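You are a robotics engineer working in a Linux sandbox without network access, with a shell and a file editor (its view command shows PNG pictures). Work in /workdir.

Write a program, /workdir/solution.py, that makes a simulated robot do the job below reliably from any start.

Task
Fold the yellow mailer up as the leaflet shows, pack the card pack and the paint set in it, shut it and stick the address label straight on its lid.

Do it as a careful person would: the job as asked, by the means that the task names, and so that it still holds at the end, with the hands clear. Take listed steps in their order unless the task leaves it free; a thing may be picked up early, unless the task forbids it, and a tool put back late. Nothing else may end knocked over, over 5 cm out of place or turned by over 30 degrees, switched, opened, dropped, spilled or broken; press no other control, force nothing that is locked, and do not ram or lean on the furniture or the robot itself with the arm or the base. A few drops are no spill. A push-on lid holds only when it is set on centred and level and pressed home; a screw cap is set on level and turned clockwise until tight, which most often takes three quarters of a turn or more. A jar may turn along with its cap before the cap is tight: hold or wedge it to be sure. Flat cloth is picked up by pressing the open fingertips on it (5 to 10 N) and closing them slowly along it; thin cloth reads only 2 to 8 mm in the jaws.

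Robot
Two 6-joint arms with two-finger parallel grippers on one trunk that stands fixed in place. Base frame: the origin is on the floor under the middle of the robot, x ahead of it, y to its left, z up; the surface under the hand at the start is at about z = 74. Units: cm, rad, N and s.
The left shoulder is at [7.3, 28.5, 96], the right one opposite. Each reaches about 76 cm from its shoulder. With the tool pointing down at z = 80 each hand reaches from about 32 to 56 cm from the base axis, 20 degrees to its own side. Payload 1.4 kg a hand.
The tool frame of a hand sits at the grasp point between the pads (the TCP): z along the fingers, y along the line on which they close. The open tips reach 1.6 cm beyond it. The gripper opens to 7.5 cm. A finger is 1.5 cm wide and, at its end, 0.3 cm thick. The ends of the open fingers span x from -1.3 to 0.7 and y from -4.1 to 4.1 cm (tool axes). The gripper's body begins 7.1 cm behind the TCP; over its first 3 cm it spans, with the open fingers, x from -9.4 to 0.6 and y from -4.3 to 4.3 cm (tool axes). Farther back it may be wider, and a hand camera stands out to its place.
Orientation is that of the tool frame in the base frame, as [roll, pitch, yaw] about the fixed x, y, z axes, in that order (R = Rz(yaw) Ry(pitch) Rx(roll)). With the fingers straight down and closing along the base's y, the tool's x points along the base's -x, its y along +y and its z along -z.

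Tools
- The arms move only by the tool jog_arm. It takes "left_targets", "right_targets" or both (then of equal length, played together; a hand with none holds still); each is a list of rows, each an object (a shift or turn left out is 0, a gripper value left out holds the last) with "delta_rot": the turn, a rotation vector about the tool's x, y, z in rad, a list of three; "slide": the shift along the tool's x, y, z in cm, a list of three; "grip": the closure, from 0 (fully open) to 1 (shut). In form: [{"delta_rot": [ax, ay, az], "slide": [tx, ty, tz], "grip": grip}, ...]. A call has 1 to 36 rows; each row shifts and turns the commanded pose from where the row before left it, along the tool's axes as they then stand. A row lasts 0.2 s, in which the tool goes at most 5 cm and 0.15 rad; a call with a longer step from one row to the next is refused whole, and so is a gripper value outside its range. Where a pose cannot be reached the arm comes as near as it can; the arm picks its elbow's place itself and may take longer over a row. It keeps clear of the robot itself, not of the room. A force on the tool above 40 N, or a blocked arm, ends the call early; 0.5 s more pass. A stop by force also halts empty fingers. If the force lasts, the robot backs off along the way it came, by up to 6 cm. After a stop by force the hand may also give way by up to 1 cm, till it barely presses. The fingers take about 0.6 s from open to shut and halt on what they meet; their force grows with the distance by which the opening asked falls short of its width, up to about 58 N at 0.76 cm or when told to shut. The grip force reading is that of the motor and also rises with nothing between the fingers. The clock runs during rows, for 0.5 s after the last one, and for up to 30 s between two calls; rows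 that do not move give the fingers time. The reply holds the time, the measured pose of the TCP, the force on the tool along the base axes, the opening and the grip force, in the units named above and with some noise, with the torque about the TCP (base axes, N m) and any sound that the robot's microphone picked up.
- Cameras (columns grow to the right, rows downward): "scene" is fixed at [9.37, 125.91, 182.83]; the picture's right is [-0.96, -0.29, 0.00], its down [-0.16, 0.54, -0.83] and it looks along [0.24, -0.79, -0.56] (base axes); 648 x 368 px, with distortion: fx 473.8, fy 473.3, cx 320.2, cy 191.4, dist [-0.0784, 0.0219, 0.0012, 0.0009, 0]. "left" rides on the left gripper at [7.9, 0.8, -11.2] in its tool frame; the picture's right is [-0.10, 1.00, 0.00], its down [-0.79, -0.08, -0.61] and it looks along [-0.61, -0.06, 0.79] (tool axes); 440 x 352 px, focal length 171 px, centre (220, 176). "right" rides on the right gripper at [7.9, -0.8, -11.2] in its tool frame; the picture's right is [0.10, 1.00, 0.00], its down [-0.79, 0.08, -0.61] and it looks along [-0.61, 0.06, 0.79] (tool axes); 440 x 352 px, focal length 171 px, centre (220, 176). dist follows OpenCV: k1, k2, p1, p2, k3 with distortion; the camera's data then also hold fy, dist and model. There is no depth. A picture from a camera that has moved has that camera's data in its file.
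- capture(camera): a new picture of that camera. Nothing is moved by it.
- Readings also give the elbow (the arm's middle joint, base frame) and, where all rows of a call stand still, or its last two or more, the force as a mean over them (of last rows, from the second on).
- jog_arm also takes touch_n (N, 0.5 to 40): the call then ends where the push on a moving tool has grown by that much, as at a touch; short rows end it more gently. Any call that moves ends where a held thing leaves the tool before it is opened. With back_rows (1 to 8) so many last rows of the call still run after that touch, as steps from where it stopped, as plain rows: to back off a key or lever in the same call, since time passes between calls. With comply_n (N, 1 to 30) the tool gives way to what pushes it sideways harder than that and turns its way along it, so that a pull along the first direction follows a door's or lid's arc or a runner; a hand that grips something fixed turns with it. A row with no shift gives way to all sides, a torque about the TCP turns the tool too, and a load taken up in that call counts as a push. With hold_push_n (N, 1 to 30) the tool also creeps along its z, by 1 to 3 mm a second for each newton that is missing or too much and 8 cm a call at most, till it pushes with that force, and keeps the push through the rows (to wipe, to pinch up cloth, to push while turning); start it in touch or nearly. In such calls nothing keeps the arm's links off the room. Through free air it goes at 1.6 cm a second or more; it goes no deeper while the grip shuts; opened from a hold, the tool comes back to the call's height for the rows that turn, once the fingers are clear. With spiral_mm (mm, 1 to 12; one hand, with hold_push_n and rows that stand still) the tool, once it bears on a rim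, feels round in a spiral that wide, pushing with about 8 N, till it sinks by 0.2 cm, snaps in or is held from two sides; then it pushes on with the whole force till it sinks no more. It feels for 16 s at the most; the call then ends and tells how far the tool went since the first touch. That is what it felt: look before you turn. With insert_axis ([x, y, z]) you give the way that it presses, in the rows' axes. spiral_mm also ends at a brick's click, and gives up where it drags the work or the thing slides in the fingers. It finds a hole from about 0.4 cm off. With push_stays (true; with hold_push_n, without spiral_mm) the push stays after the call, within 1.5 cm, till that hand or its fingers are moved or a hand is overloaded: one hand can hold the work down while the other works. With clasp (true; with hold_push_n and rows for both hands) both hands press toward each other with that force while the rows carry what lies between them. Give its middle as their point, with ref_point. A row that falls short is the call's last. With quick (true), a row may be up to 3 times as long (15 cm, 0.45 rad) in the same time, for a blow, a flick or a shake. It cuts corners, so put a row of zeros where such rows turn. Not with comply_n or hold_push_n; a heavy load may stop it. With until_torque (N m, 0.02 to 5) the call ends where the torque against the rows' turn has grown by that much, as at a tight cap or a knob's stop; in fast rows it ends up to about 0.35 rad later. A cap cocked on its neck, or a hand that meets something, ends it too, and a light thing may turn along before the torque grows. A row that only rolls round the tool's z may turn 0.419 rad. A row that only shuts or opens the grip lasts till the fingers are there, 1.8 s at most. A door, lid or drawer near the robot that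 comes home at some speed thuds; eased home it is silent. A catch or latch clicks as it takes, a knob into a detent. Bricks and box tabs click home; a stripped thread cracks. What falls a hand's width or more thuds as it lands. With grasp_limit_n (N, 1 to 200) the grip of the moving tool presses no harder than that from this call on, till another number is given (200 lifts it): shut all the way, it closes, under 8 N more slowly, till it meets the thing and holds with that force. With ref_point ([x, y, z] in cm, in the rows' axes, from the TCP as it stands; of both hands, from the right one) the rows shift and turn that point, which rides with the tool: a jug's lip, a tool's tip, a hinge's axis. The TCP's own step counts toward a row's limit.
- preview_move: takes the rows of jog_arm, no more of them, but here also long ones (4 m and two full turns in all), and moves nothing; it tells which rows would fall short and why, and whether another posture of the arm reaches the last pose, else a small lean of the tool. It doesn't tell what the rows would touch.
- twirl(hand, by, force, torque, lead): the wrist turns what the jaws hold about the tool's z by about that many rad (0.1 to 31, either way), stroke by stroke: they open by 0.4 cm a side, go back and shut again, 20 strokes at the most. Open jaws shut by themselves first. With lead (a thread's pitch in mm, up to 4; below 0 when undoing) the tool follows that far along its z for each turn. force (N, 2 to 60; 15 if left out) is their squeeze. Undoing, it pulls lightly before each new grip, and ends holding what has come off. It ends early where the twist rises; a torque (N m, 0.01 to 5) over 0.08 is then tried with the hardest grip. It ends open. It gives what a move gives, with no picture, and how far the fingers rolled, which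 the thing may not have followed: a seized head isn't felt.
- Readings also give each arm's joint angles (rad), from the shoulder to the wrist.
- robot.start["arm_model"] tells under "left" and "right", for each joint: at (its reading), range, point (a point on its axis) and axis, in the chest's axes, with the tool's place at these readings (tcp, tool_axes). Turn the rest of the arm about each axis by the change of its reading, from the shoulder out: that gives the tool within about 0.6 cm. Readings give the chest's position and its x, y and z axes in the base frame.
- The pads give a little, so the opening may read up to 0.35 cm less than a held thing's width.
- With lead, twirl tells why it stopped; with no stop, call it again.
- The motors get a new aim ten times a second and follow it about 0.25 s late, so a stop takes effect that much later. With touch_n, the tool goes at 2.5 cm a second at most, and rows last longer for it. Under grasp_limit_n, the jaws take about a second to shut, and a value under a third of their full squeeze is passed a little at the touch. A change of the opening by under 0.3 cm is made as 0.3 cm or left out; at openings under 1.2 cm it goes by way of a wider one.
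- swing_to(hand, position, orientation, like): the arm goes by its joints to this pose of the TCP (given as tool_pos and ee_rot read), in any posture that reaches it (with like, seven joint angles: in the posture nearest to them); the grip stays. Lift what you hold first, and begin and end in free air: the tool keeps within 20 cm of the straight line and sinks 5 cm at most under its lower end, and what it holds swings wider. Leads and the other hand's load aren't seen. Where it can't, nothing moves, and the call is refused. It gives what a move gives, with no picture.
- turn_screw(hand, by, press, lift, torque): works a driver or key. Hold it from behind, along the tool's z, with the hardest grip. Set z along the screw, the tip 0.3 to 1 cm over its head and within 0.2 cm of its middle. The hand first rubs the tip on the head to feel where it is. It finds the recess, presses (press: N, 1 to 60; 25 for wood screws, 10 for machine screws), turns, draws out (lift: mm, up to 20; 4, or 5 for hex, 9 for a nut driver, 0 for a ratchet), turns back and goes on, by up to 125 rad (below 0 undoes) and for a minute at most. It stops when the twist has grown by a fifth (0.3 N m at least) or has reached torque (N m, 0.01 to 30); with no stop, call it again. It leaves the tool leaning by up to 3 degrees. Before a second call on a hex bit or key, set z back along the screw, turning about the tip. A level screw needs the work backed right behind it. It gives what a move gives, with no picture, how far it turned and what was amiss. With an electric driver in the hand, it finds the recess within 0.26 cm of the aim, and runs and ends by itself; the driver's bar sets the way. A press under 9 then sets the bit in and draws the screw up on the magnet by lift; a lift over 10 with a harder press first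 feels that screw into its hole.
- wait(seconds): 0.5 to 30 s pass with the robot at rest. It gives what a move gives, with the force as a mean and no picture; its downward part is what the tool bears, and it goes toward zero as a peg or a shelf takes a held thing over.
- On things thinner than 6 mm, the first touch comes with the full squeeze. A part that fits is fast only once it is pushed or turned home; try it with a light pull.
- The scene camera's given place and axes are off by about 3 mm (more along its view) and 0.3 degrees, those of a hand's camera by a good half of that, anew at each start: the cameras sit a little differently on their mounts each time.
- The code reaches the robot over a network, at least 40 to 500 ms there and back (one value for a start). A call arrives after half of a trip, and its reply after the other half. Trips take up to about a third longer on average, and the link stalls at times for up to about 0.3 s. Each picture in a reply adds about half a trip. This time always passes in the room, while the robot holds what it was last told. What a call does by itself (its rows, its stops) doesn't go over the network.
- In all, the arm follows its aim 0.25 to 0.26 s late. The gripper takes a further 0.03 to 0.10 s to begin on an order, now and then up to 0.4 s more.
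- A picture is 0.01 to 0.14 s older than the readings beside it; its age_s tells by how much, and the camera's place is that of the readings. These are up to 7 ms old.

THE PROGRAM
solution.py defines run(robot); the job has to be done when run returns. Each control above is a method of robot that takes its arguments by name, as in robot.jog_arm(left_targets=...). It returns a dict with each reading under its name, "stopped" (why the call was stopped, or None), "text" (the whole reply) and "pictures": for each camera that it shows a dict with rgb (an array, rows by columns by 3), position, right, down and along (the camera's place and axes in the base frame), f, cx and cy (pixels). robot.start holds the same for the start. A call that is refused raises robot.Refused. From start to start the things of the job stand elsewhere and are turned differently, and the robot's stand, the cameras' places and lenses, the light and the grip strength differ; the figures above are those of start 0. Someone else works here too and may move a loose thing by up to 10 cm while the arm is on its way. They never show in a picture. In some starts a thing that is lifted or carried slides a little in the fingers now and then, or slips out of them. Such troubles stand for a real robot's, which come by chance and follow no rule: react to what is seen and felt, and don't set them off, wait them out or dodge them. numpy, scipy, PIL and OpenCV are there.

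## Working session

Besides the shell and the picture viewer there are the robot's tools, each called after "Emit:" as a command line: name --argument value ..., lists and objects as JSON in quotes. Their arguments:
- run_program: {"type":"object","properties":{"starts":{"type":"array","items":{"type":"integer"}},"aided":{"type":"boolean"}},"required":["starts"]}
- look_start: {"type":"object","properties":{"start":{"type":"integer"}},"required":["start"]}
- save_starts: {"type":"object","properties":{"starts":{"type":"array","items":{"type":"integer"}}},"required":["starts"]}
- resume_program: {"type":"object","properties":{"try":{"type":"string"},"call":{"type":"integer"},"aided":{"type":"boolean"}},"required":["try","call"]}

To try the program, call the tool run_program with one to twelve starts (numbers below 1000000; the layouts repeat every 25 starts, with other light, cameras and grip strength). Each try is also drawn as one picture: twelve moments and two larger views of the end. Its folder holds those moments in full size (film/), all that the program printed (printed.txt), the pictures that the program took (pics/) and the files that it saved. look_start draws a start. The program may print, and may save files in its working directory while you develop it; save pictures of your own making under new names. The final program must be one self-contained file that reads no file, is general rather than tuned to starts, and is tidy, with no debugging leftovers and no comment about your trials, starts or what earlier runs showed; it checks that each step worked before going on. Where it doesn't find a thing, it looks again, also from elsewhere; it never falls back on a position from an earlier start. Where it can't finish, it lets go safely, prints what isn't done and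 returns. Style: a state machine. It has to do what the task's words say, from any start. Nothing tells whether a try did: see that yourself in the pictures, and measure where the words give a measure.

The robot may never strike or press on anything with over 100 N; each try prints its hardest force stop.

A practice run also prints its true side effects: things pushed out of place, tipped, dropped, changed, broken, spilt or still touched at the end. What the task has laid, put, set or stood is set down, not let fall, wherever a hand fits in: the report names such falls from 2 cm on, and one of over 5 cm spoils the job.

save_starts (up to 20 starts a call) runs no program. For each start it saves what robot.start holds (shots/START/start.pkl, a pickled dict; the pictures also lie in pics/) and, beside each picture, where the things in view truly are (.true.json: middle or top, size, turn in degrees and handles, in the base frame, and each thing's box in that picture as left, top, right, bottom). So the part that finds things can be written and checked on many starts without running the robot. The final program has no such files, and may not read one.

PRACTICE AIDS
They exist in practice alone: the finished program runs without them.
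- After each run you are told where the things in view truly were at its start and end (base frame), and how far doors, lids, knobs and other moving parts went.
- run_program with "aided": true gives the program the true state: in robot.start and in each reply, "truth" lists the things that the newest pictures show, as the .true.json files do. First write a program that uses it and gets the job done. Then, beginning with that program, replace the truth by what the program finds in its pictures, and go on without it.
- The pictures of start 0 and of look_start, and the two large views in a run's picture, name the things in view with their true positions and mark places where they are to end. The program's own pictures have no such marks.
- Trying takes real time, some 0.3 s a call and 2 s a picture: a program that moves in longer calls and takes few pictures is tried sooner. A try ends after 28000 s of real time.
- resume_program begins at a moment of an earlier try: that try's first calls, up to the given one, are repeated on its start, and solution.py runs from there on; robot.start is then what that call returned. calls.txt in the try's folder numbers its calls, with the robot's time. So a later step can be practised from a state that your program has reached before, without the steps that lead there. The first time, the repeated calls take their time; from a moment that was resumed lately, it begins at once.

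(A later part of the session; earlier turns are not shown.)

View /workdir/v/scene.png

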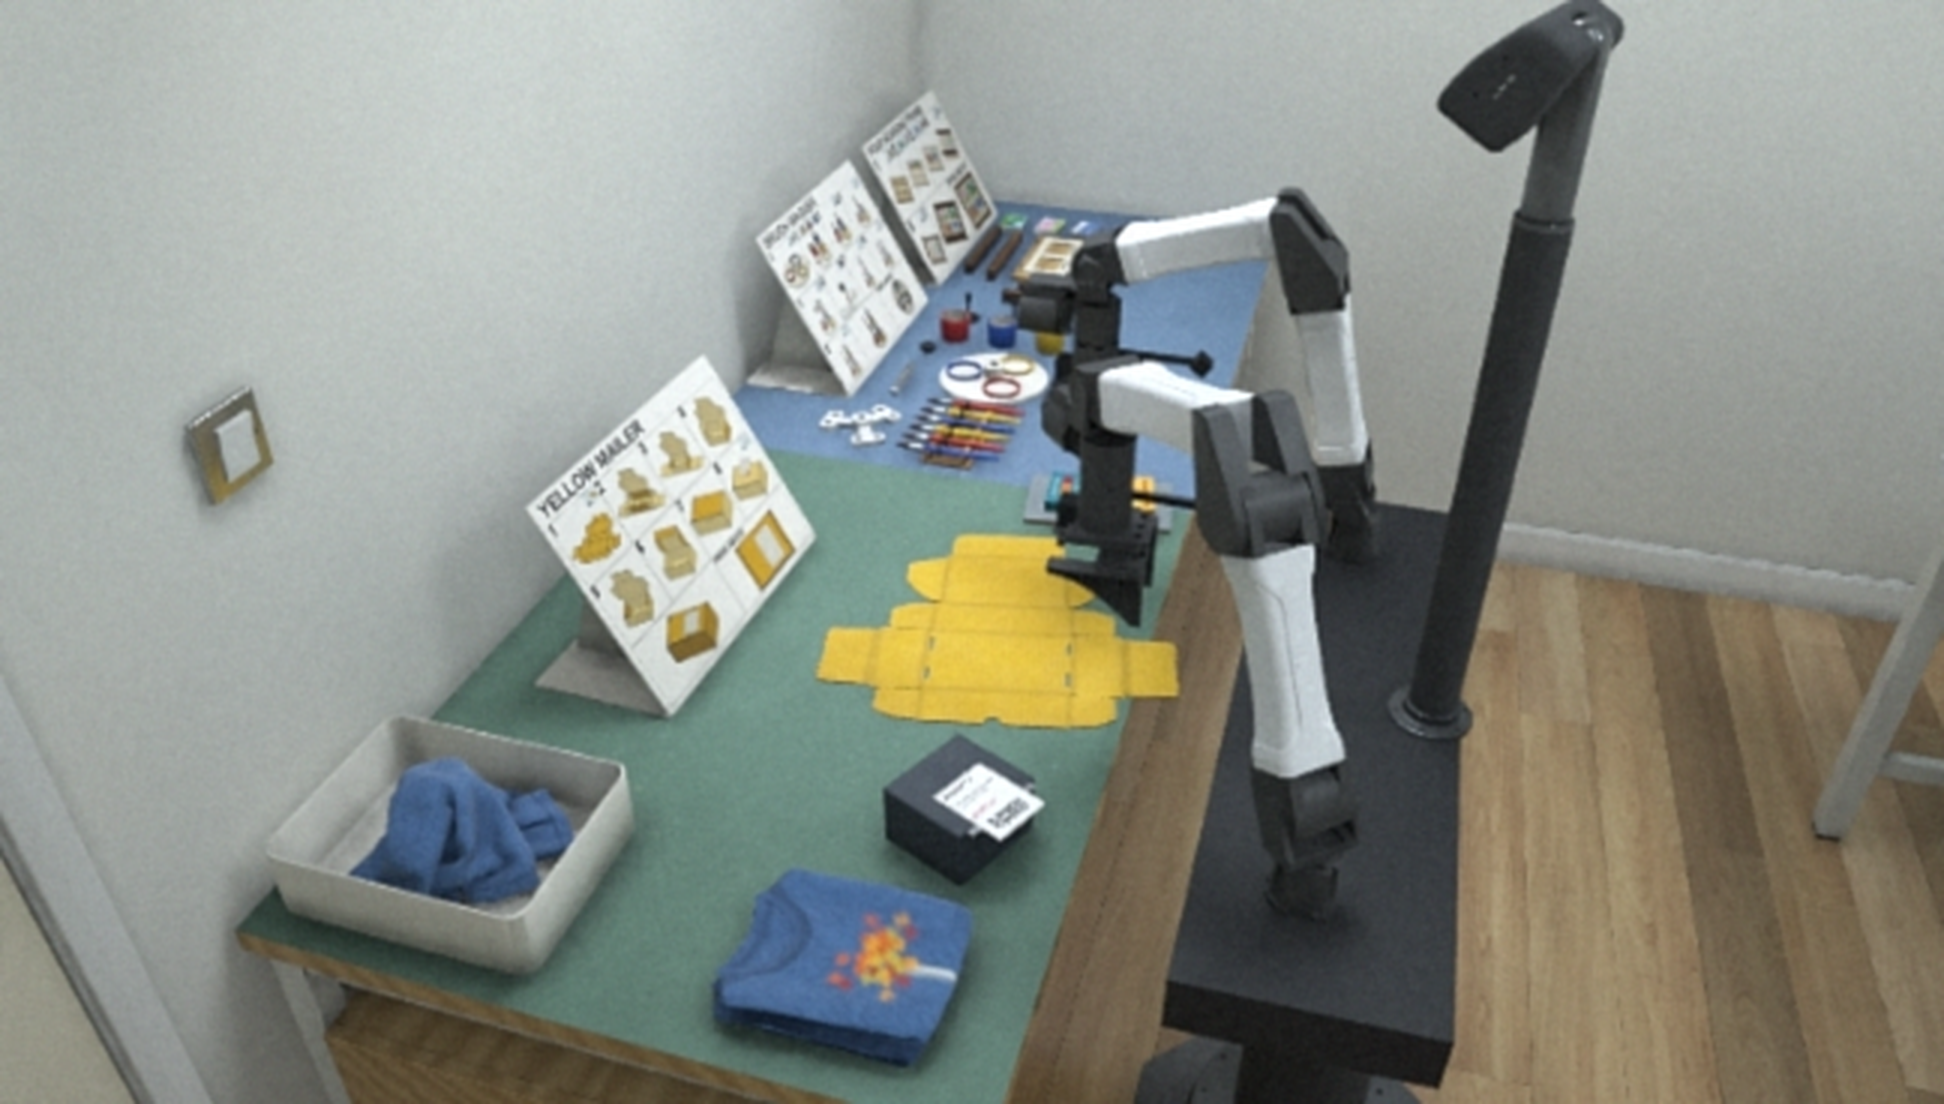

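View /workdir/v/right.png

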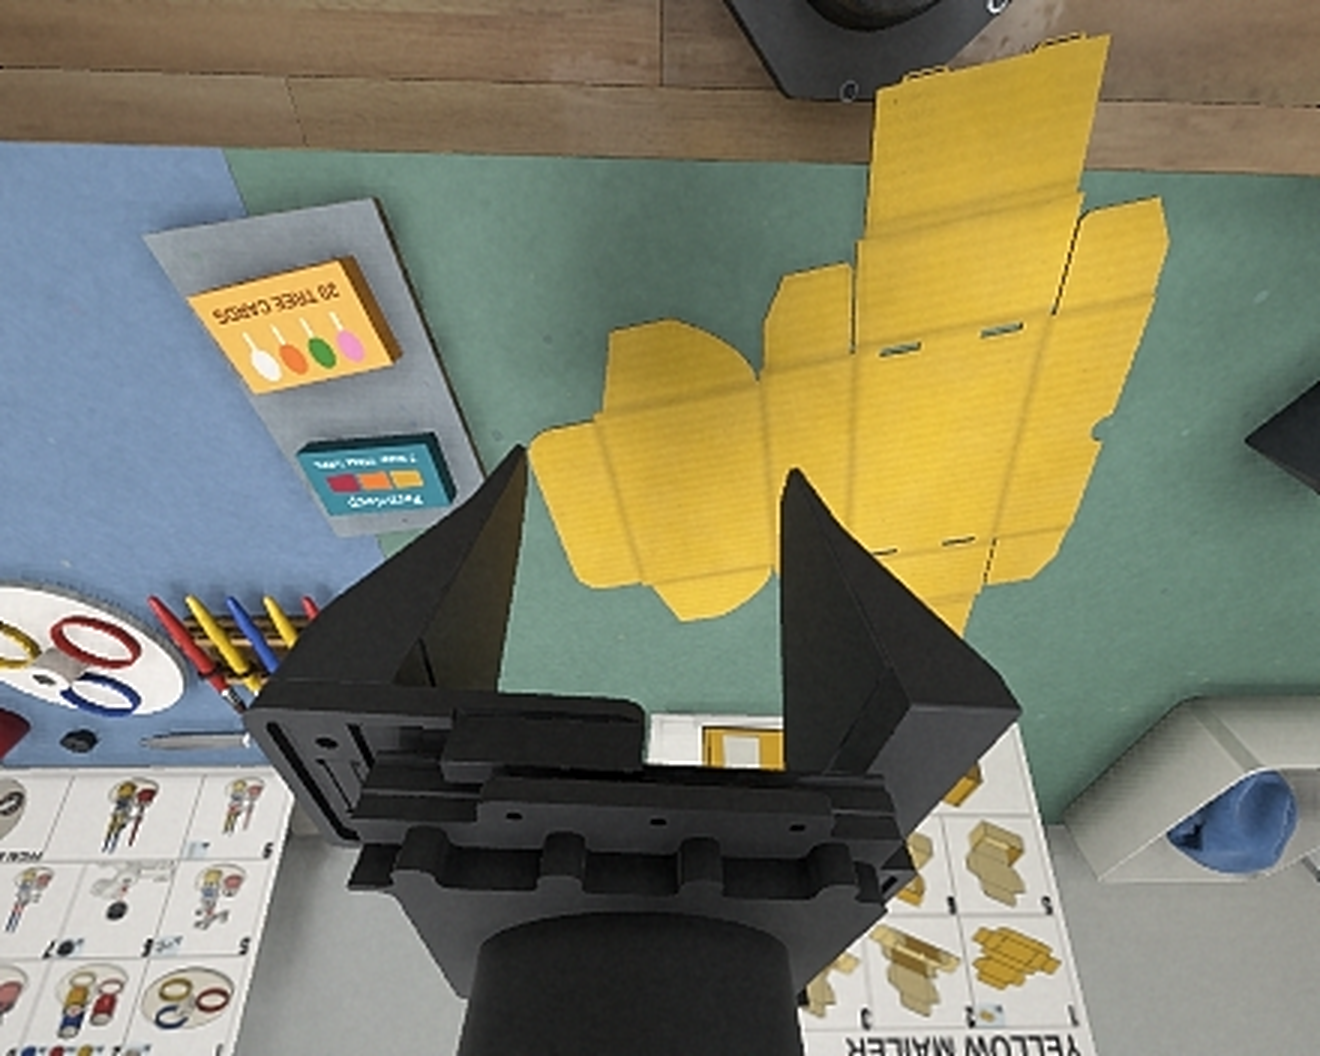

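View /workdir/v/left.png

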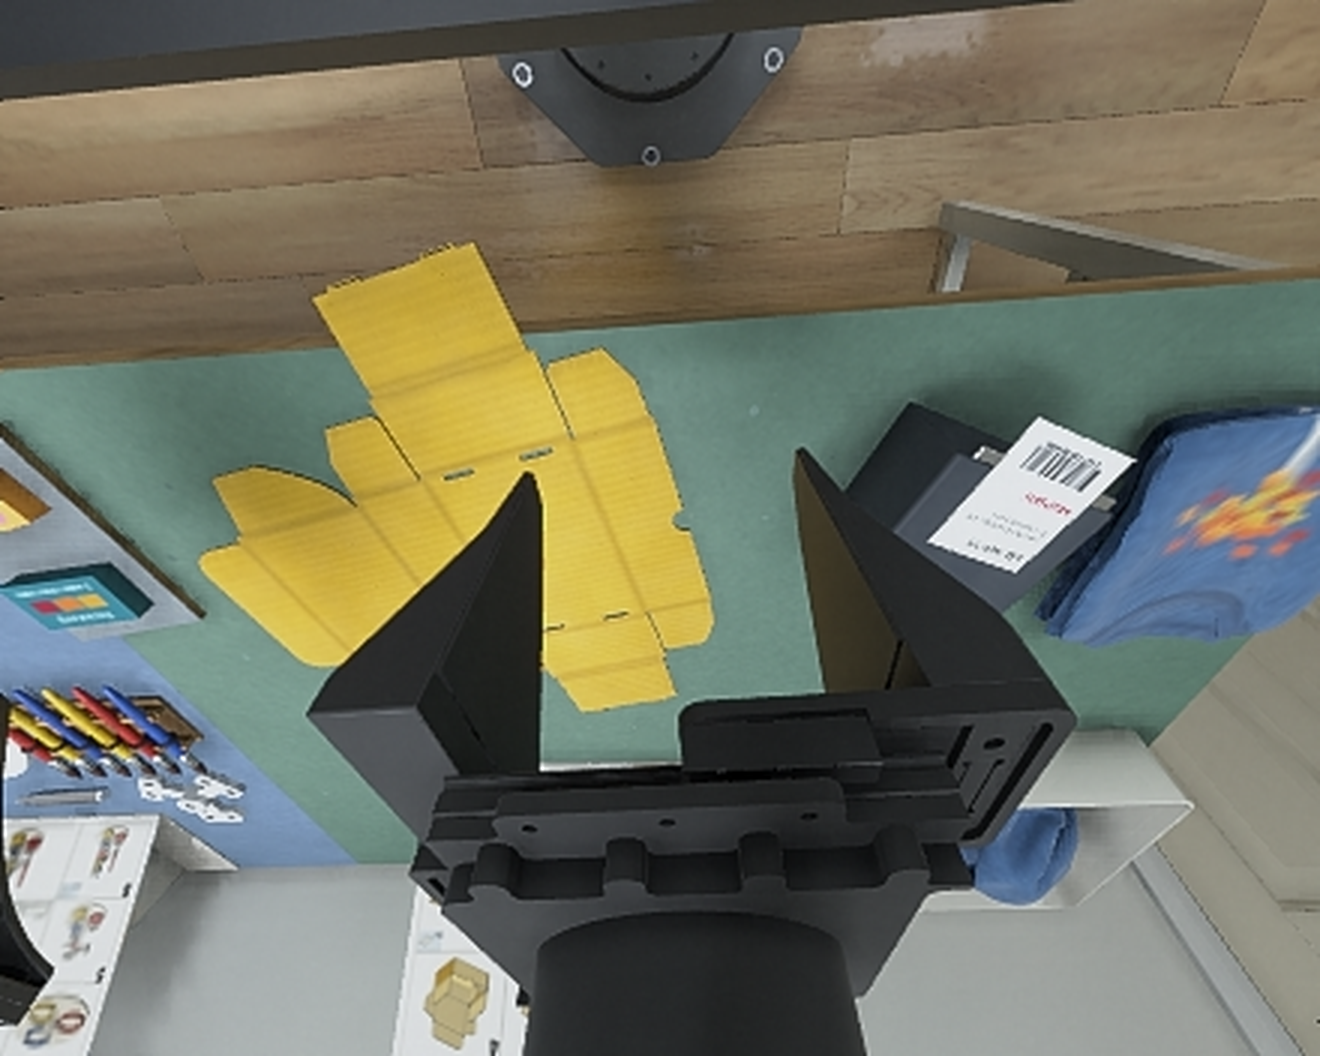

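```bash
cd /workdir && python3 -c "
from PIL import Image, ImageDraw
for k,rng in enumerate([range(0,9),range(9,18),range(18,25)]):
    W=Image.new('RGB',(648*3,368*3))
    for i,s in enumerate(rng):
        im=Image.open(f'shots/{s}/pics/000_scene.png').convert('RGB'); ImageDraw.Draw(im).text((5,5),str(s),fill=(255,0,0))
        W.paste(im,((i%3)*648,(i//3)*368))
    W.save(f'v/all{k}.png')
"
python3 - <<'E'
import json,pickle
for s in range(25):
    d=pickle.load(open(f'/workdir/shots/{s}/start.pkl','rb'))
    p=d['pictures']['scene']
    print(s, d['left_tool_pos'], d['right_tool_pos'], d['chest position'], p['position'], p['along'], p['f'], p['rgb'].shape, d['pictures']['left']['f'], list(d['pictures']))
E
```

```text
0 [27.35, 0.55, 95.79] [35.38, -31.08, 95.69] [0.0, -0.0, 95.99] [  9.37 125.91 182.83] [ 0.2371 -0.7937 -0.5602] 473.8 (368, 648, 3) 171.2 ['scene', 'right', 'left']
1 [31.45, 10.62, 95.71] [31.21, -24.09, 100.8] [0.01, 0.01, 96.01] [ 26.74  45.98 164.18] [ 0.1763 -0.4956 -0.8505] 347.3 (368, 648, 3) 171.2 ['scene', 'right', 'left']
2 [27.12, 3.71, 95.73] [34.5, -29.01, 95.67] [-0.01, -0.01, 96.0] [ 46.22  64.24 150.39] [ 0.0015 -0.7024 -0.7117] 457.3 (368, 648, 3) 171.2 ['scene', 'right', 'left']
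3 [30.26, 39.03, 95.67] [30.07, -32.2, 99.63] [-0.01, -0.01, 96.0] [-20.5   30.21 163.07] [ 0.4942 -0.4396 -0.75  ] 447.3 (368, 648, 3) 171.2 ['scene', 'right', 'left']
4 [26.6, 5.78, 95.8] [34.76, -18.49, 95.68] [-0.02, 0.01, 96.0] [ 20.67  93.41 175.4 ] [ 0.2063 -0.6726 -0.7106] 473.8 (368, 648, 3) 171.2 ['scene', 'right', 'left']
5 [27.29, 2.54, 95.79] [24.31, -59.88, 95.85] [0.01, -0.0, 96.0] [  30.89 -162.43  179.22] [ 0.129   0.8464 -0.5167] 473.8 (368, 648, 3) 171.2 ['scene', 'right', 'left']
6 [27.34, -0.89, 95.81] [31.18, -24.06, 100.01] [0.01, -0.01, 96.0] [ 39.08 104.86 160.76] [ 0.0403 -0.8301 -0.5562] 473.8 (368, 648, 3) 171.2 ['scene', 'right', 'left']
7 [27.08, -4.31, 95.9] [27.3, -35.36, 95.63] [-0.0, 0.0, 96.01] [ 37.34  54.84 144.09] [ 0.1478 -0.7439 -0.6518] 363.7 (368, 648, 3) 171.2 ['scene', 'right', 'left']
8 [31.12, 11.85, 95.74] [33.72, -20.35, 95.67] [-0.01, 0.01, 96.01] [  8.67  68.73 152.62] [ 0.3005 -0.6352 -0.7115] 410.0 (368, 648, 3) 171.2 ['scene', 'right', 'left']
9 [26.48, 6.43, 95.68] [32.4, -22.39, 99.89] [0.0, -0.01, 95.99] [ 34.78  60.43 156.69] [ 0.0946 -0.6445 -0.7587] 360.0 (368, 648, 3) 171.2 ['scene', 'right', 'left']
10 [27.29, 3.06, 95.77] [30.42, -25.0, 101.92] [0.01, -0.01, 96.02] [-17.55  86.92 156.59] [ 0.3957 -0.7531 -0.5255] 473.8 (368, 648, 3) 171.2 ['scene', 'right', 'left']
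11 [27.37, 0.86, 95.79] [30.3, -25.16, 100.91] [-0.01, 0.0, 96.02] [-24.49 -93.77 154.06] [ 0.5242  0.6551 -0.5441] 473.8 (368, 648, 3) 171.2 ['scene', 'right', 'left']
12 [32.27, 8.22, 95.78] [35.92, -21.23, 95.63] [-0.01, -0.02, 96.0] [ 30.67  77.57 146.33] [ 0.094  -0.7397 -0.6663] 460.8 (368, 648, 3) 171.2 ['scene', 'right', 'left']
13 [27.19, 2.92, 95.77] [30.0, -31.44, 95.64] [0.0, 0.01, 96.0] [ 38.77  72.55 135.9 ] [-0.0362 -0.8369 -0.5461] 409.0 (368, 648, 3) 171.2 ['scene', 'right', 'left']
14 [27.39, 0.72, 95.81] [19.72, -52.24, 102.16] [-0.0, 0.0, 95.99] [ 30.43 -89.04 200.37] [ 0.19    0.5087 -0.8397] 448.5 (368, 648, 3) 171.2 ['scene', 'right', 'left']
15 [26.33, 7.82, 99.54] [33.09, -21.36, 97.8] [-0.01, 0.0, 96.0] [-20.35 -34.28 166.49] [ 0.5078  0.3881 -0.7691] 443.8 (368, 648, 3) 171.2 ['scene', 'right', 'left']
16 [27.12, -1.88, 95.81] [35.17, -33.42, 95.66] [0.02, 0.01, 95.99] [ 29.89 -33.29 189.03] [ 0.0656  0.1144 -0.9913] 284.7 (368, 648, 3) 171.2 ['scene', 'right', 'left']
17 [34.52, 18.99, 95.72] [28.13, -44.21, 95.47] [-0.01, -0.01, 96.01] [ -1.02 -58.83 196.83] [ 0.3268  0.44   -0.8364] 440.5 (368, 648, 3) 171.2 ['scene', 'right', 'left']
18 [31.61, 34.85, 95.35] [30.8, -41.5, 95.69] [-0.0, 0.0, 95.98] [ 18.64  -7.5  186.49] [ 0.141  -0.0668 -0.9878] 388.5 (368, 648, 3) 171.2 ['scene', 'right', 'left']
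19 [26.83, 5.51, 95.7] [33.37, -21.0, 95.72] [-0.01, -0.01, 96.0] [ 16.01 -66.   163.04] [ 0.2882  0.4545 -0.8428] 401.2 (368, 648, 3) 171.2 ['scene', 'right', 'left']
20 [29.99, 39.68, 95.54] [20.38, -51.64, 95.56] [0.0, 0.0, 96.01] [ 43.35  76.4  146.56] [-0.0123 -0.8108 -0.5852] 432.9 (368, 648, 3) 171.2 ['scene', 'right', 'left']
21 [34.6, 19.12, 95.7] [32.61, -52.37, 95.76] [0.02, 0.01, 95.98] [ 15.49  65.47 148.53] [ 0.4072 -0.6079 -0.6817] 396.9 (368, 648, 3) 171.2 ['scene', 'right', 'left']
22 [27.37, -0.29, 95.81] [34.95, -27.56, 95.69] [-0.0, -0.01, 95.98] [ 27.28 -31.61 182.96] [ 0.1891  0.1214 -0.9744] 313.6 (368, 648, 3) 171.2 ['scene', 'right', 'left']
23 [27.32, 1.97, 95.78] [33.62, -29.38, 95.67] [-0.01, -0.02, 96.01] [ 37.07  59.67 151.6 ] [ 0.0659 -0.7133 -0.6978] 359.3 (368, 648, 3) 171.2 ['scene', 'right', 'left']
24 [30.97, 12.24, 95.73] [29.0, -16.58, 98.24] [-0.0, -0.01, 96.01] [ 22.25  95.5  178.29] [ 0.1893 -0.6687 -0.7191] 473.8 (368, 648, 3) 171.2 ['scene', 'right', 'left']
```

View /workdir/v/all0.png

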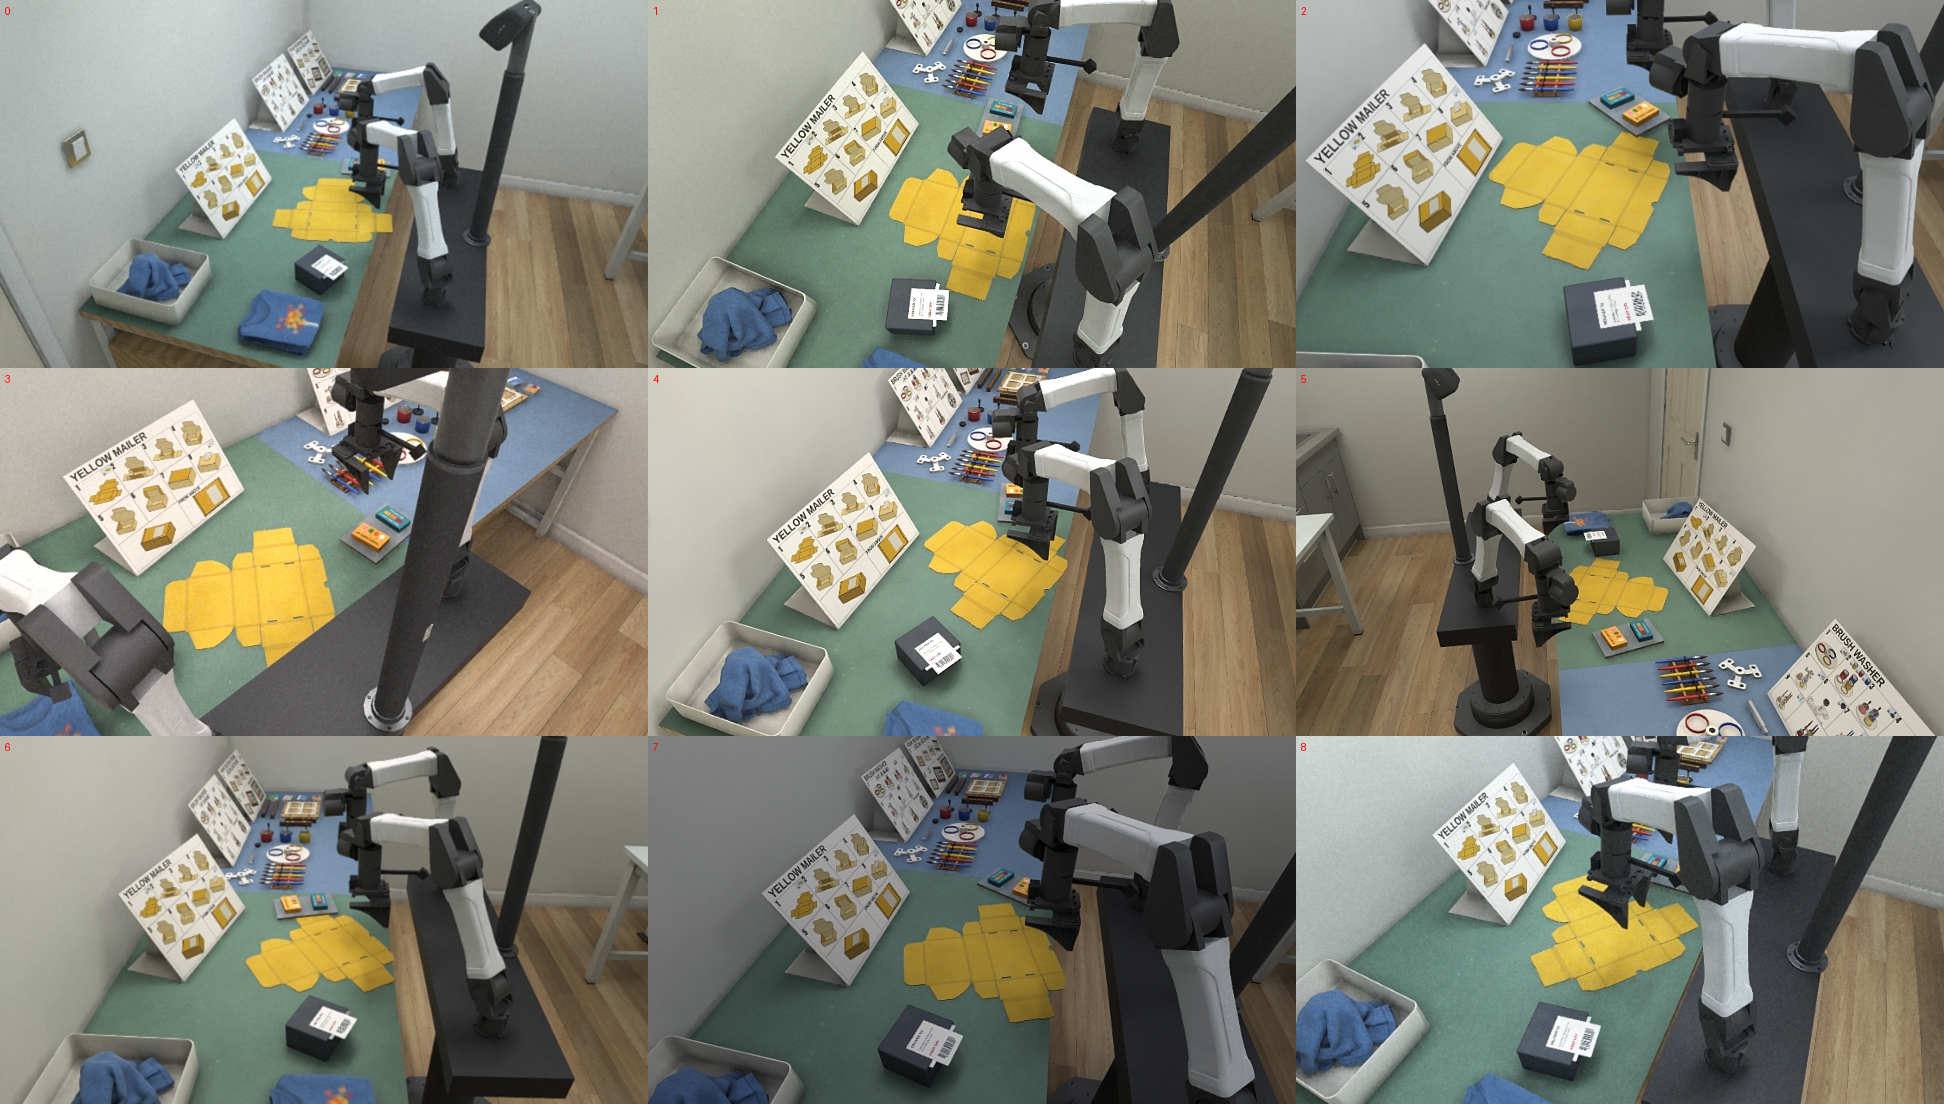

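View /workdir/v/all1.png

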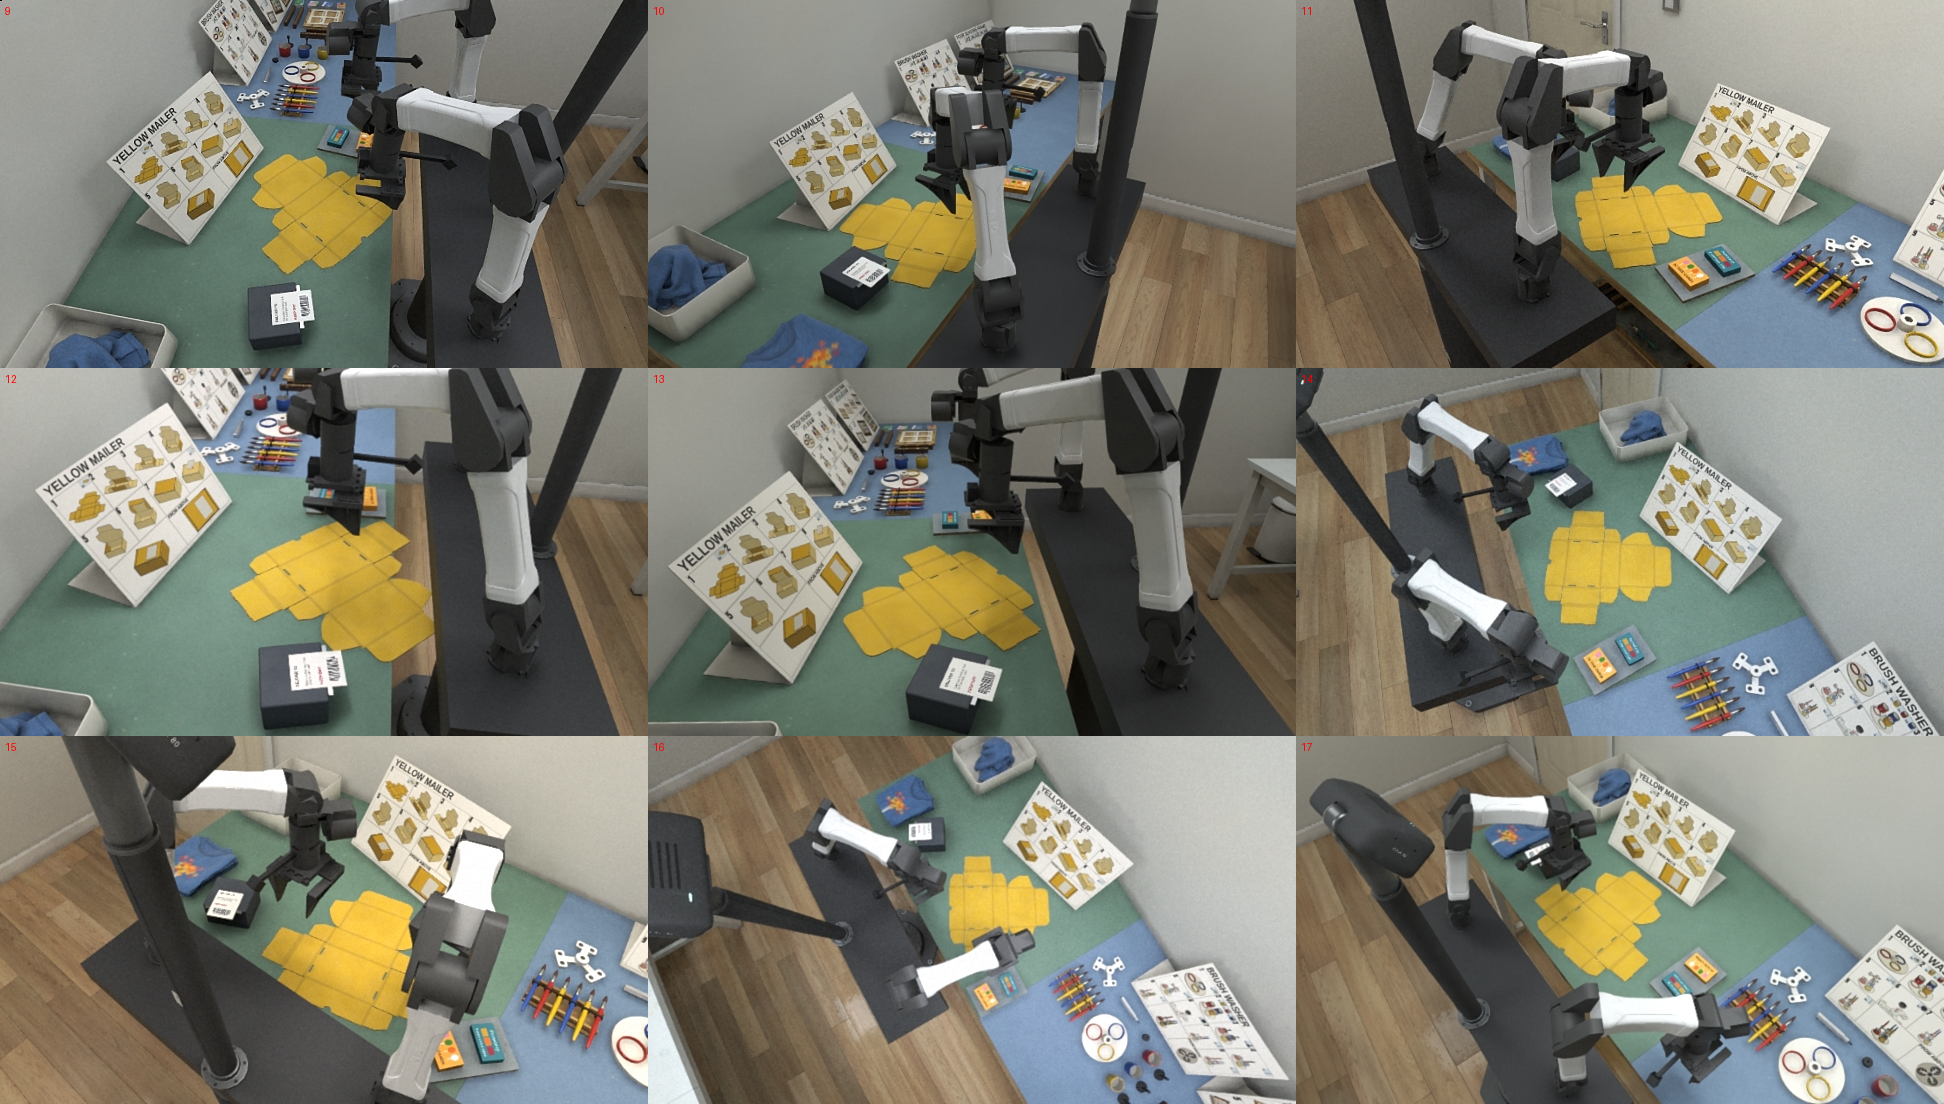

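View /workdir/v/all2.png

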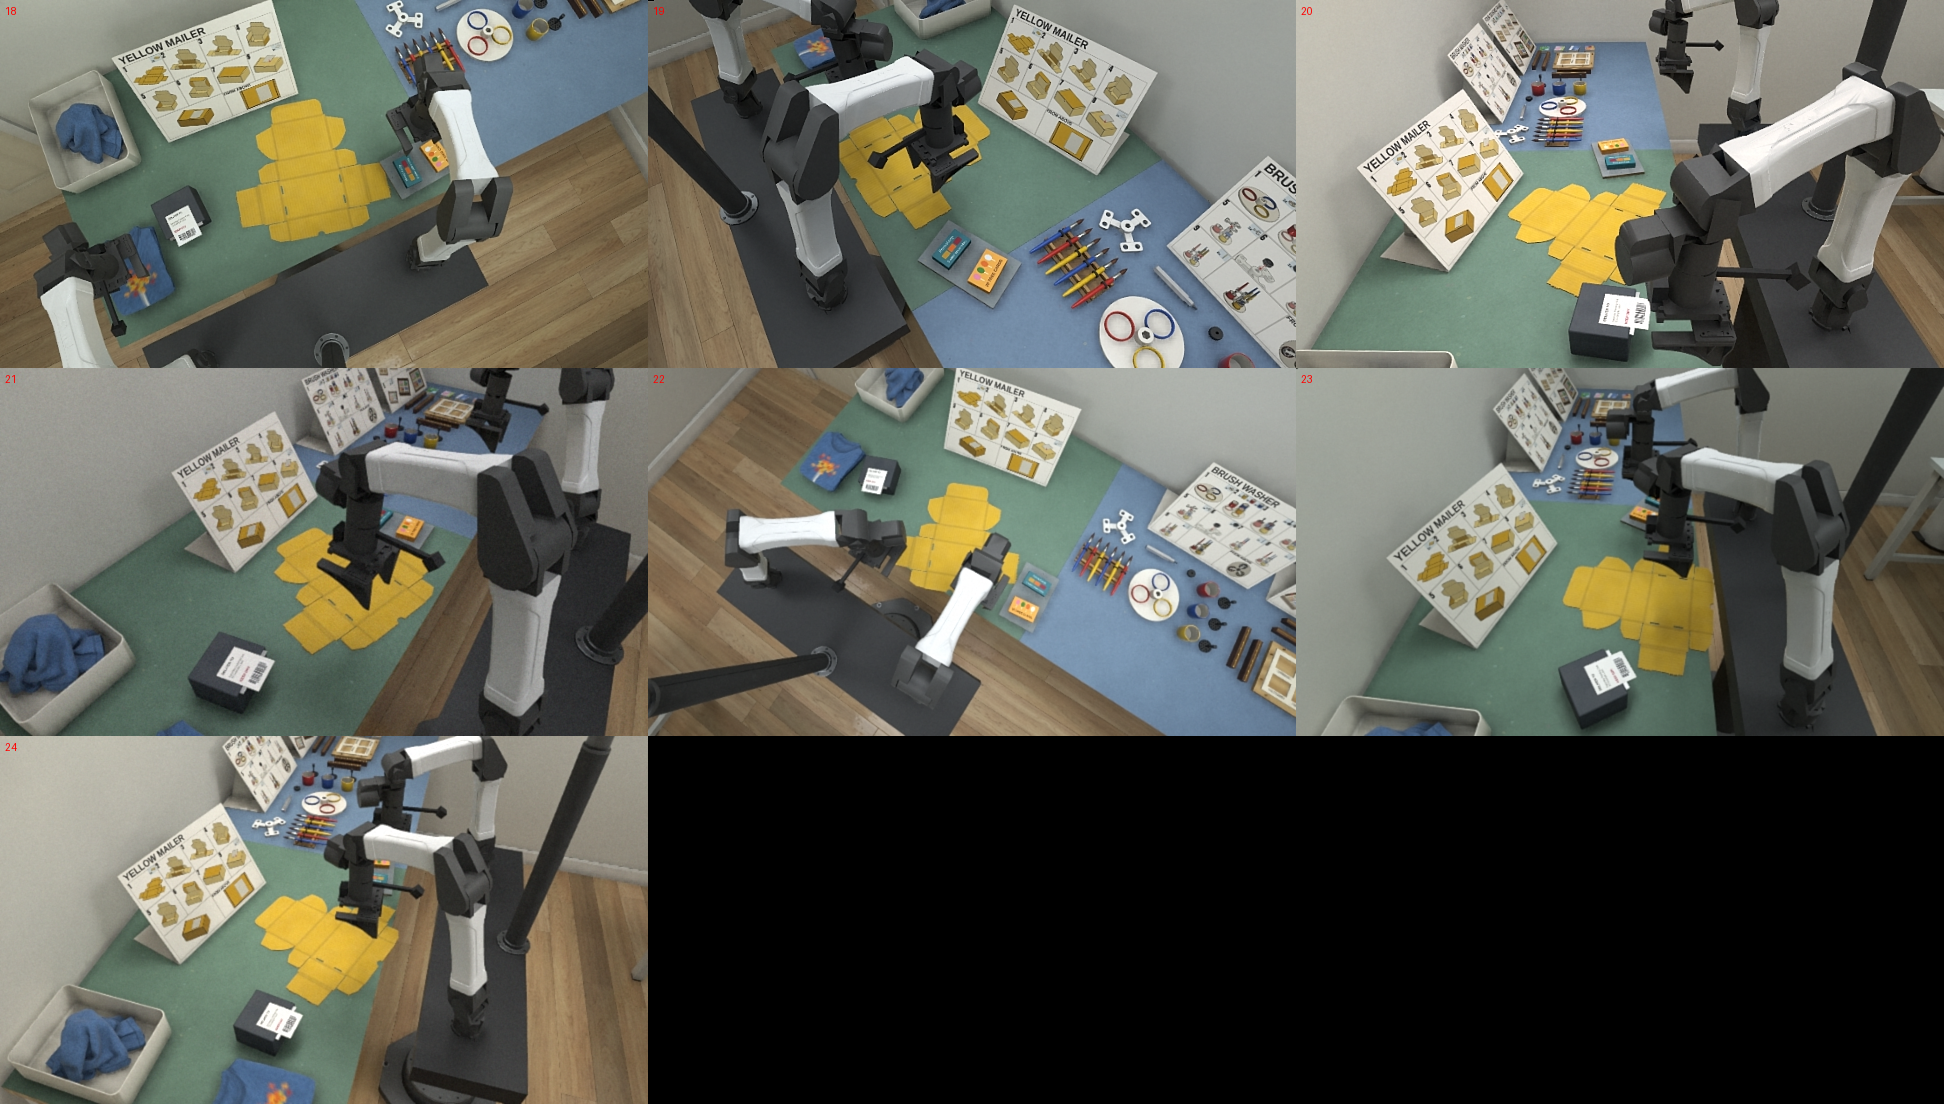

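```bash
mkdir -p /workdir/dev && cd /workdir/dev && cat > kin0.py <<'E'
import numpy as np, pickle
from scipy.spatial.transform import Rotation as Ro
d=pickle.load(open('/workdir/shots/0/start.pkl','rb'))
np.set_printoptions(precision=3,suppress=True)
for h in ['left','right']:
    m=d['arm_model'][h]
    at=np.array(m['at']);P=np.array(m['point']);A=np.array(m['axis'])
    def fk(q):
        T=np.eye(4);pts=[];ax=[]
        for i in range(7):
            pts.append(T[:3,:3]@P[i]+T[:3,3]);ax.append(T[:3,:3]@A[i])
            if i==2: continue
            a=A[i]/np.linalg.norm(A[i])
            R=Ro.from_rotvec(a*(q[i]-at[i])).as_matrix()
            M=np.eye(4);M[:3,:3]=R;M[:3,3]=P[i]-R@P[i]
            T=T@M
        return T[:3,:3]@np.array(m['tcp'])+T[:3,3],T[:3,:3]@np.array(m['tool_axes']).T,np.array(pts),np.array(ax)
    p,R,pts,ax=fk([0,0,0,np.pi/2,0,np.pi/2,0])
    print(h,p,'\n',R,'\n',pts,'\n',ax)
E
python3 kin0.py
cat > /workdir/solution.py <<'E'
import numpy as np, os, time
from scipy.spatial.transform import Rotation as Ro
def pose(r,h): return np.array(r[h+'_tool_pos']), Ro.from_euler('xyz',r[h+'_ee_rot']).as_matrix()
def rows(p0,R0,p1,R1,v=3.,w=0.12):
    rv=Ro.from_matrix(R0.T@R1).as_rotvec()
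    n=int(max(1,np.ceil(np.linalg.norm(p1-p0)/v),np.ceil(np.linalg.norm(rv)/w)))
    out=[];R=R0
    for i in range(n):
        out.append({'slide':[float(x) for x in R.T@(p1-p0)/n],'delta_rot':[float(x) for x in rv/n]})
        R=R@Ro.from_rotvec(rv/n).as_matrix()
    return out
D=np.array([[-1,0,0],[0,1,0],[0,0,-1.]])
def run(robot):
    print(os.getcwd(), [a for a in dir(robot) if not a.startswith('__')])
    r=robot.start
    print(list(r.keys()))
    p,R=pose(r,'right')
    def go(h,p0,R0,p1,R1):
        t=time.time()
        r=robot.jog_arm(**{h+'_targets':rows(p0,R0,np.array(p1,float),R1)})
        print('cmd',p1,Ro.from_matrix(R1).as_euler('xyz').round(3),'real',round(time.time()-t,2),list(r['pictures']))
        print(r['text'])
        return r
    p1=np.array([30,-40,100.]); go('right',p,R,p1,D)
    p,R=pose(r,'left')
    for p1,pit in [([40,10,100],-0.8),([52,10,100],-1.1),([58,5,98],-1.2),([58,-5,98],-1.2),([58,-5,91],-1.2),([58,5,91],-1.2)]:
        R1=Ro.from_euler('y',pit).as_matrix()@D
        r=go('left',p,R,p1,R1); p=np.array(p1,float);R=R1
        t=time.time()
        c=robot.capture(camera='left'); print('cap',time.time()-t,list(c.keys()),c['text'])
    print(robot.preview_move(left_targets=[{'slide':[0,0,-60]}]))
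E
```

```text
left [56.53  30.003 28.001] 
 [[ 0.  0.  1.]
 [ 0.  1. -0.]
 [-1. -0.  0.]] 
 [[ 6.    30.    -4.09 ]
 [ 7.999 29.996  0.   ]
 [ 7.999 29.996  0.   ]
 [ 8.003 30.001 26.397]
 [32.499 29.998 32.397]
 [39.893 30.005 36.35 ]
 [43.43  30.003 32.401]] 
 [[ 0.  0. -1.]
 [-0.  1.  0.]
 [ 0.  0.  0.]
 [-0.  1.  0.]
 [-0.  1.  0.]
 [ 0.  0.  1.]
 [-1.  0. -0.]]
right [ 56.521 -29.995  28.001] 
 [[-0. -0.  1.]
 [ 0.  1.  0.]
 [-1.  0. -0.]] 
 [[  6.    -30.     -4.09 ]
 [  8.001 -30.001   0.   ]
 [  8.001 -30.001   0.   ]
 [  7.999 -29.996  26.396]
 [ 32.496 -29.997  32.399]
 [ 39.898 -29.999  36.351]
 [ 43.426 -30.002  32.398]] 
 [[ 0.  0.  1.]
 [-0.  1.  0.]
 [ 0.  0.  0.]
 [-0.  1.  0.]
 [-0.  1.  0.]
 [ 0.  0. -1.]
 [ 1.  0. -0.]]
```

Emit:
run_program --starts '[0]' --aided true

```text
start 0: the program ran to its end; ended at 14 s after 14 calls; force stops 0; side effects: none; picture: runs/003_start0/film.png
truly, at the start (base frame, cm): yellow mailer middle [45.9, -10.2, 74.1], turned -168.0 degrees; card pack middle [36.8, -51.2, 76.0], turned -77.0 degrees; yellow mailer inside top [46.0, -10.5, 74.3], turned -168.0 degrees; paint set middle [46.7, -49.7, 76.0], turned -84.0 degrees; address label middle [38.2, 21.8, 81.5], turned -115.0 degrees; yellow mailer right lid wing middle [39.5, -29.8, 74.1], turned to 0.0 degrees (shut 90.0, open 0.0); yellow mailer right front ear middle [32.7, -4.0, 74.1], turned to -0.0 degrees (shut 90.0, open 0.0); yellow mailer right back ear middle [36.4, -21.2, 74.1], turned to 0.0 degrees (shut 90.0, open 0.0); yellow mailer right wall top middle [30.5, -13.5, 74.1], turned to -0.0 degrees (shut 90.0, open 0.0); yellow mailer right inner wall middle [27.2, -14.2, 74.1], turned to -0.0 degrees (shut 90.0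, open 0.0); yellow mailer lid middle [49.7, -27.5, 74.1], turned to -0.0 degrees (shut 90.0, open 0.0); yellow mailer right outer wall middle [33.8, -12.8, 74.1], turned to -0.0 degrees (shut 90.0, open 0.0); yellow mailer front wall middle [44.1, -1.4, 74.1], turned to 0.0 degrees (shut 90.0, open 0.0); yellow mailer tuck flap middle [51.5, -35.7, 74.1], turned to -0.0 degrees (shut 90.0, open 0.0); yellow mailer back wall middle [47.8, -18.9, 74.1], turned to -0.0 degrees (shut 90.0, open 0.0); small goods board middle [41.8, -50.4, 74.5], turned -81.0 degrees
truly, at the end (base frame, cm): yellow mailer middle [45.9, -10.2, 74.1], turned -168.0 degrees; card pack middle [36.8, -51.2, 76.0], turned -77.0 degrees; yellow mailer inside top [46.0, -10.5, 74.3], turned -168.0 degrees; paint set middle [46.7, -49.7, 76.0], turned -84.0 degrees; address label middle [38.2, 21.8, 81.5], turned -115.0 degrees; yellow mailer left front ear middle [55.4, 0.9, 74.1], turned to -0.0 degrees (shut 90.0, open 0.0); yellow mailer left wall top middle [61.4, -6.8, 74.1], turned to 0.0 degrees (shut 90.0, open 0.0); yellow mailer left outer wall middle [58.1, -7.5, 74.1], turned to -0.0 degrees (shut 90.0, open 0.0); yellow mailer left inner wall middle [64.6, -6.1, 74.1], turned to 0.0 degrees (shut 90.0, open 0.0); yellow mailer front wall middle [44.1, -1.4, 74.1], turned to 0.0 degrees (shut 90.0, open 0.0); label feeder middle [41.6, 20.1, 77.7], turned -115.0 degrees; yellow mailer left back ear middle [59.1, -16.3, 74.1], turned to 0.0 degrees (shut 90.0, open 0.0); yellow mailer right lid wing middle [39.5, -29.8, 74.1], turned to 0.0 degrees (shut 90.0, open 0.0); small goods board middle [41.8, -50.4, 74.5], turned -81.0 degrees; yellow mailer back wall middle [47.8, -18.9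, 74.1], turned to -0.0 degrees (shut 90.0, open 0.0); yellow mailer right front ear middle [32.7, -4.0, 74.1], turned to -0.0 degrees (shut 90.0, open 0.0)
truly, parts that move: yellow mailer right lid wing turns from 90 (shut) to 0 (open) degrees: 0 at the start, 0 to 0 on the way, 0 at the end; yellow mailer right front ear turns from 90 (shut) to 0 (open) degrees: -0 at the start, -0 to -0 on the way, -0 at the end; yellow mailer right back ear turns from 90 (shut) to 0 (open) degrees: 0 at the start, 0 to 0 on the way, 0 at the end; yellow mailer right wall top turns from 90 (shut) to 0 (open) degrees: -0 at the start, -0 to -0 on the way, -0 at the end; yellow mailer right inner wall turns from 90 (shut) to 0 (open) degrees: -0 at the start, -0 to -0 on the way, -0 at the end; yellow mailer lid turns from 90 (shut) to 0 (open) degrees: -0 at the start, -0 to -0 on the way, -0 at the end; yellow mailer right outer wall turns from 90 (shut) to 0 (open) degrees: -0 at the start, -0 to -0 on the way, -0 at the end; yellow mailer front wall turns from 90 (shut) to 0 (open) degrees: 0 at the start, 0 to 0 on the way, 0 at the end
6.9]}, {'name': 'yellow mailer inside', 'top': [46.0, -10.5, 74.3], 'size': [14.2, 9.1], 'yaw': -168.0}, {'name': 'paint set', 'centre': [46.7, -49.7, 76.0], 'size': [8.8, 5.0, 1.8], 'yaw': -84.0, 'tilt': 0, 'foot_top_z': [75.1, 76.9]}, {'name': 'address label', 'centre': [38.2, 21.8, 81.5], 'size': [7.0, 9.0, 0.0], 'yaw': -115.0, 'tilt': 0, 'foot_top_z': [81.4, 81.6]}, {'name': 'yellow mailer left front ear', 'centre': [55.4, 0.9, 74.1], 'handles': [[57.5, 1.0, 74.1]], 'moves': 'turns', 'axis': [0.21, -0.98, 0.0], 'pivot': [52.8, 0.6, 74.1], 'now': -0.0, 'shut_open': [90.0, 0.0]}, {'name': 'yellow mailer left wall top', 'centre': [61.4, -6.8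, 74.1], 'moves': 'turns', 'axis': [0.21, -0.98, 0.0], 'pivot': [61.0, -6.9, 74.1], 'now': 0.0, 'shut_open': [90.0, 0.0]}, {'name': 'yellow mailer left outer wall', 'centre': [58.1, -7.5, 74.1], 'moves': 'turns', 'axis': [0.21, -0.98, 0.0], 'pivot': [55.1, -8.2, 74.1], 'now': -0.0, 'shut_open': [90.0, 0.0]}, {'name': 'yellow mailer left inner wall', 'centre': [64.6, -6.1, 74.1], 'handles': [[66.8, -5.7, 74.1]], 'moves': 'turns', 'axis': [0.21, -0.98, 0.0], 'pivot': [61.7, -6.8, 74.1], 'now': 0.0, 'shut_open': [90.0, 0.0]}, {'name': 'yellow mailer front wall', 'centre': [44.1, -1.4, 74.1], 'moves': 'turns', 'axis': [0.98, 0.21, 0.0], 'pivot': [44.7, -4.4, 74.1], 'now': 0.0, 'shut_open': [90.0, 0.0]}, {'name': 'label feeder', 'centre': [41.6, 20.1, 77.7], 'size': [12.0, 11.8, 7.5], 'yaw': -115.0, 'tilt': 0, 'foot_top_z': [74.0, 81.5]}, {'name': 'yellow mailer left back ear', 'centre': [59.1, -16.3, 74.1], 'handles': [[61.1, -15.5, 74.1]], 'moves': 'turns', 'axis': [0.21, -0.98, 0.0], 'pivot': [56.6, -17.1, 74.1], 'now': 0.0, 'shut_open': [90.0, 0.0]}, {'name': 'yellow mailer right lid wing', 'centre': [39.5, -29.8, 74.1], 'handles': [[37.6, -31.4, 74.1]], 'moves': 'turns', 'axis': [-0.21, 0.98, 0.0], 'pivot': [41.6, -29.1, 74.1], 'now': 0.0, 'shut_open': [90.0, 0.0]}, {'name': 'small goods board', 'centre': [41.8, -50.4, 74.5], 'size': [13.0, 21.0, 1.1], 'yaw': -81.0, 'tilt': 0, 'foot_top_z': [74.0, 75.1]}, {'name': 'yellow mailer back wall', 'centre': [47.8, -18.9, 74.1], 'moves': 'turns', 'axis': [-0.98, -0.21, 0.0], 'pivot': [47.2, -15.9, 74.1], 'now': -0.0, 'shut_open': [90.0, 0.0]}, {'name': 'yellow mailer right front ear', 'centre': [32.7, -4.0, 74.1], 'handles': [[30.8, -4.8, 74.1]], 'moves': 'turns', 'axis': [-0.21, 0.98, 0.0], 'pivot': [35.2, -3.2, 74.1], 'now': -0.0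, 'shut_open': [90.0, 0.0]}], 'pictures': {}}
```

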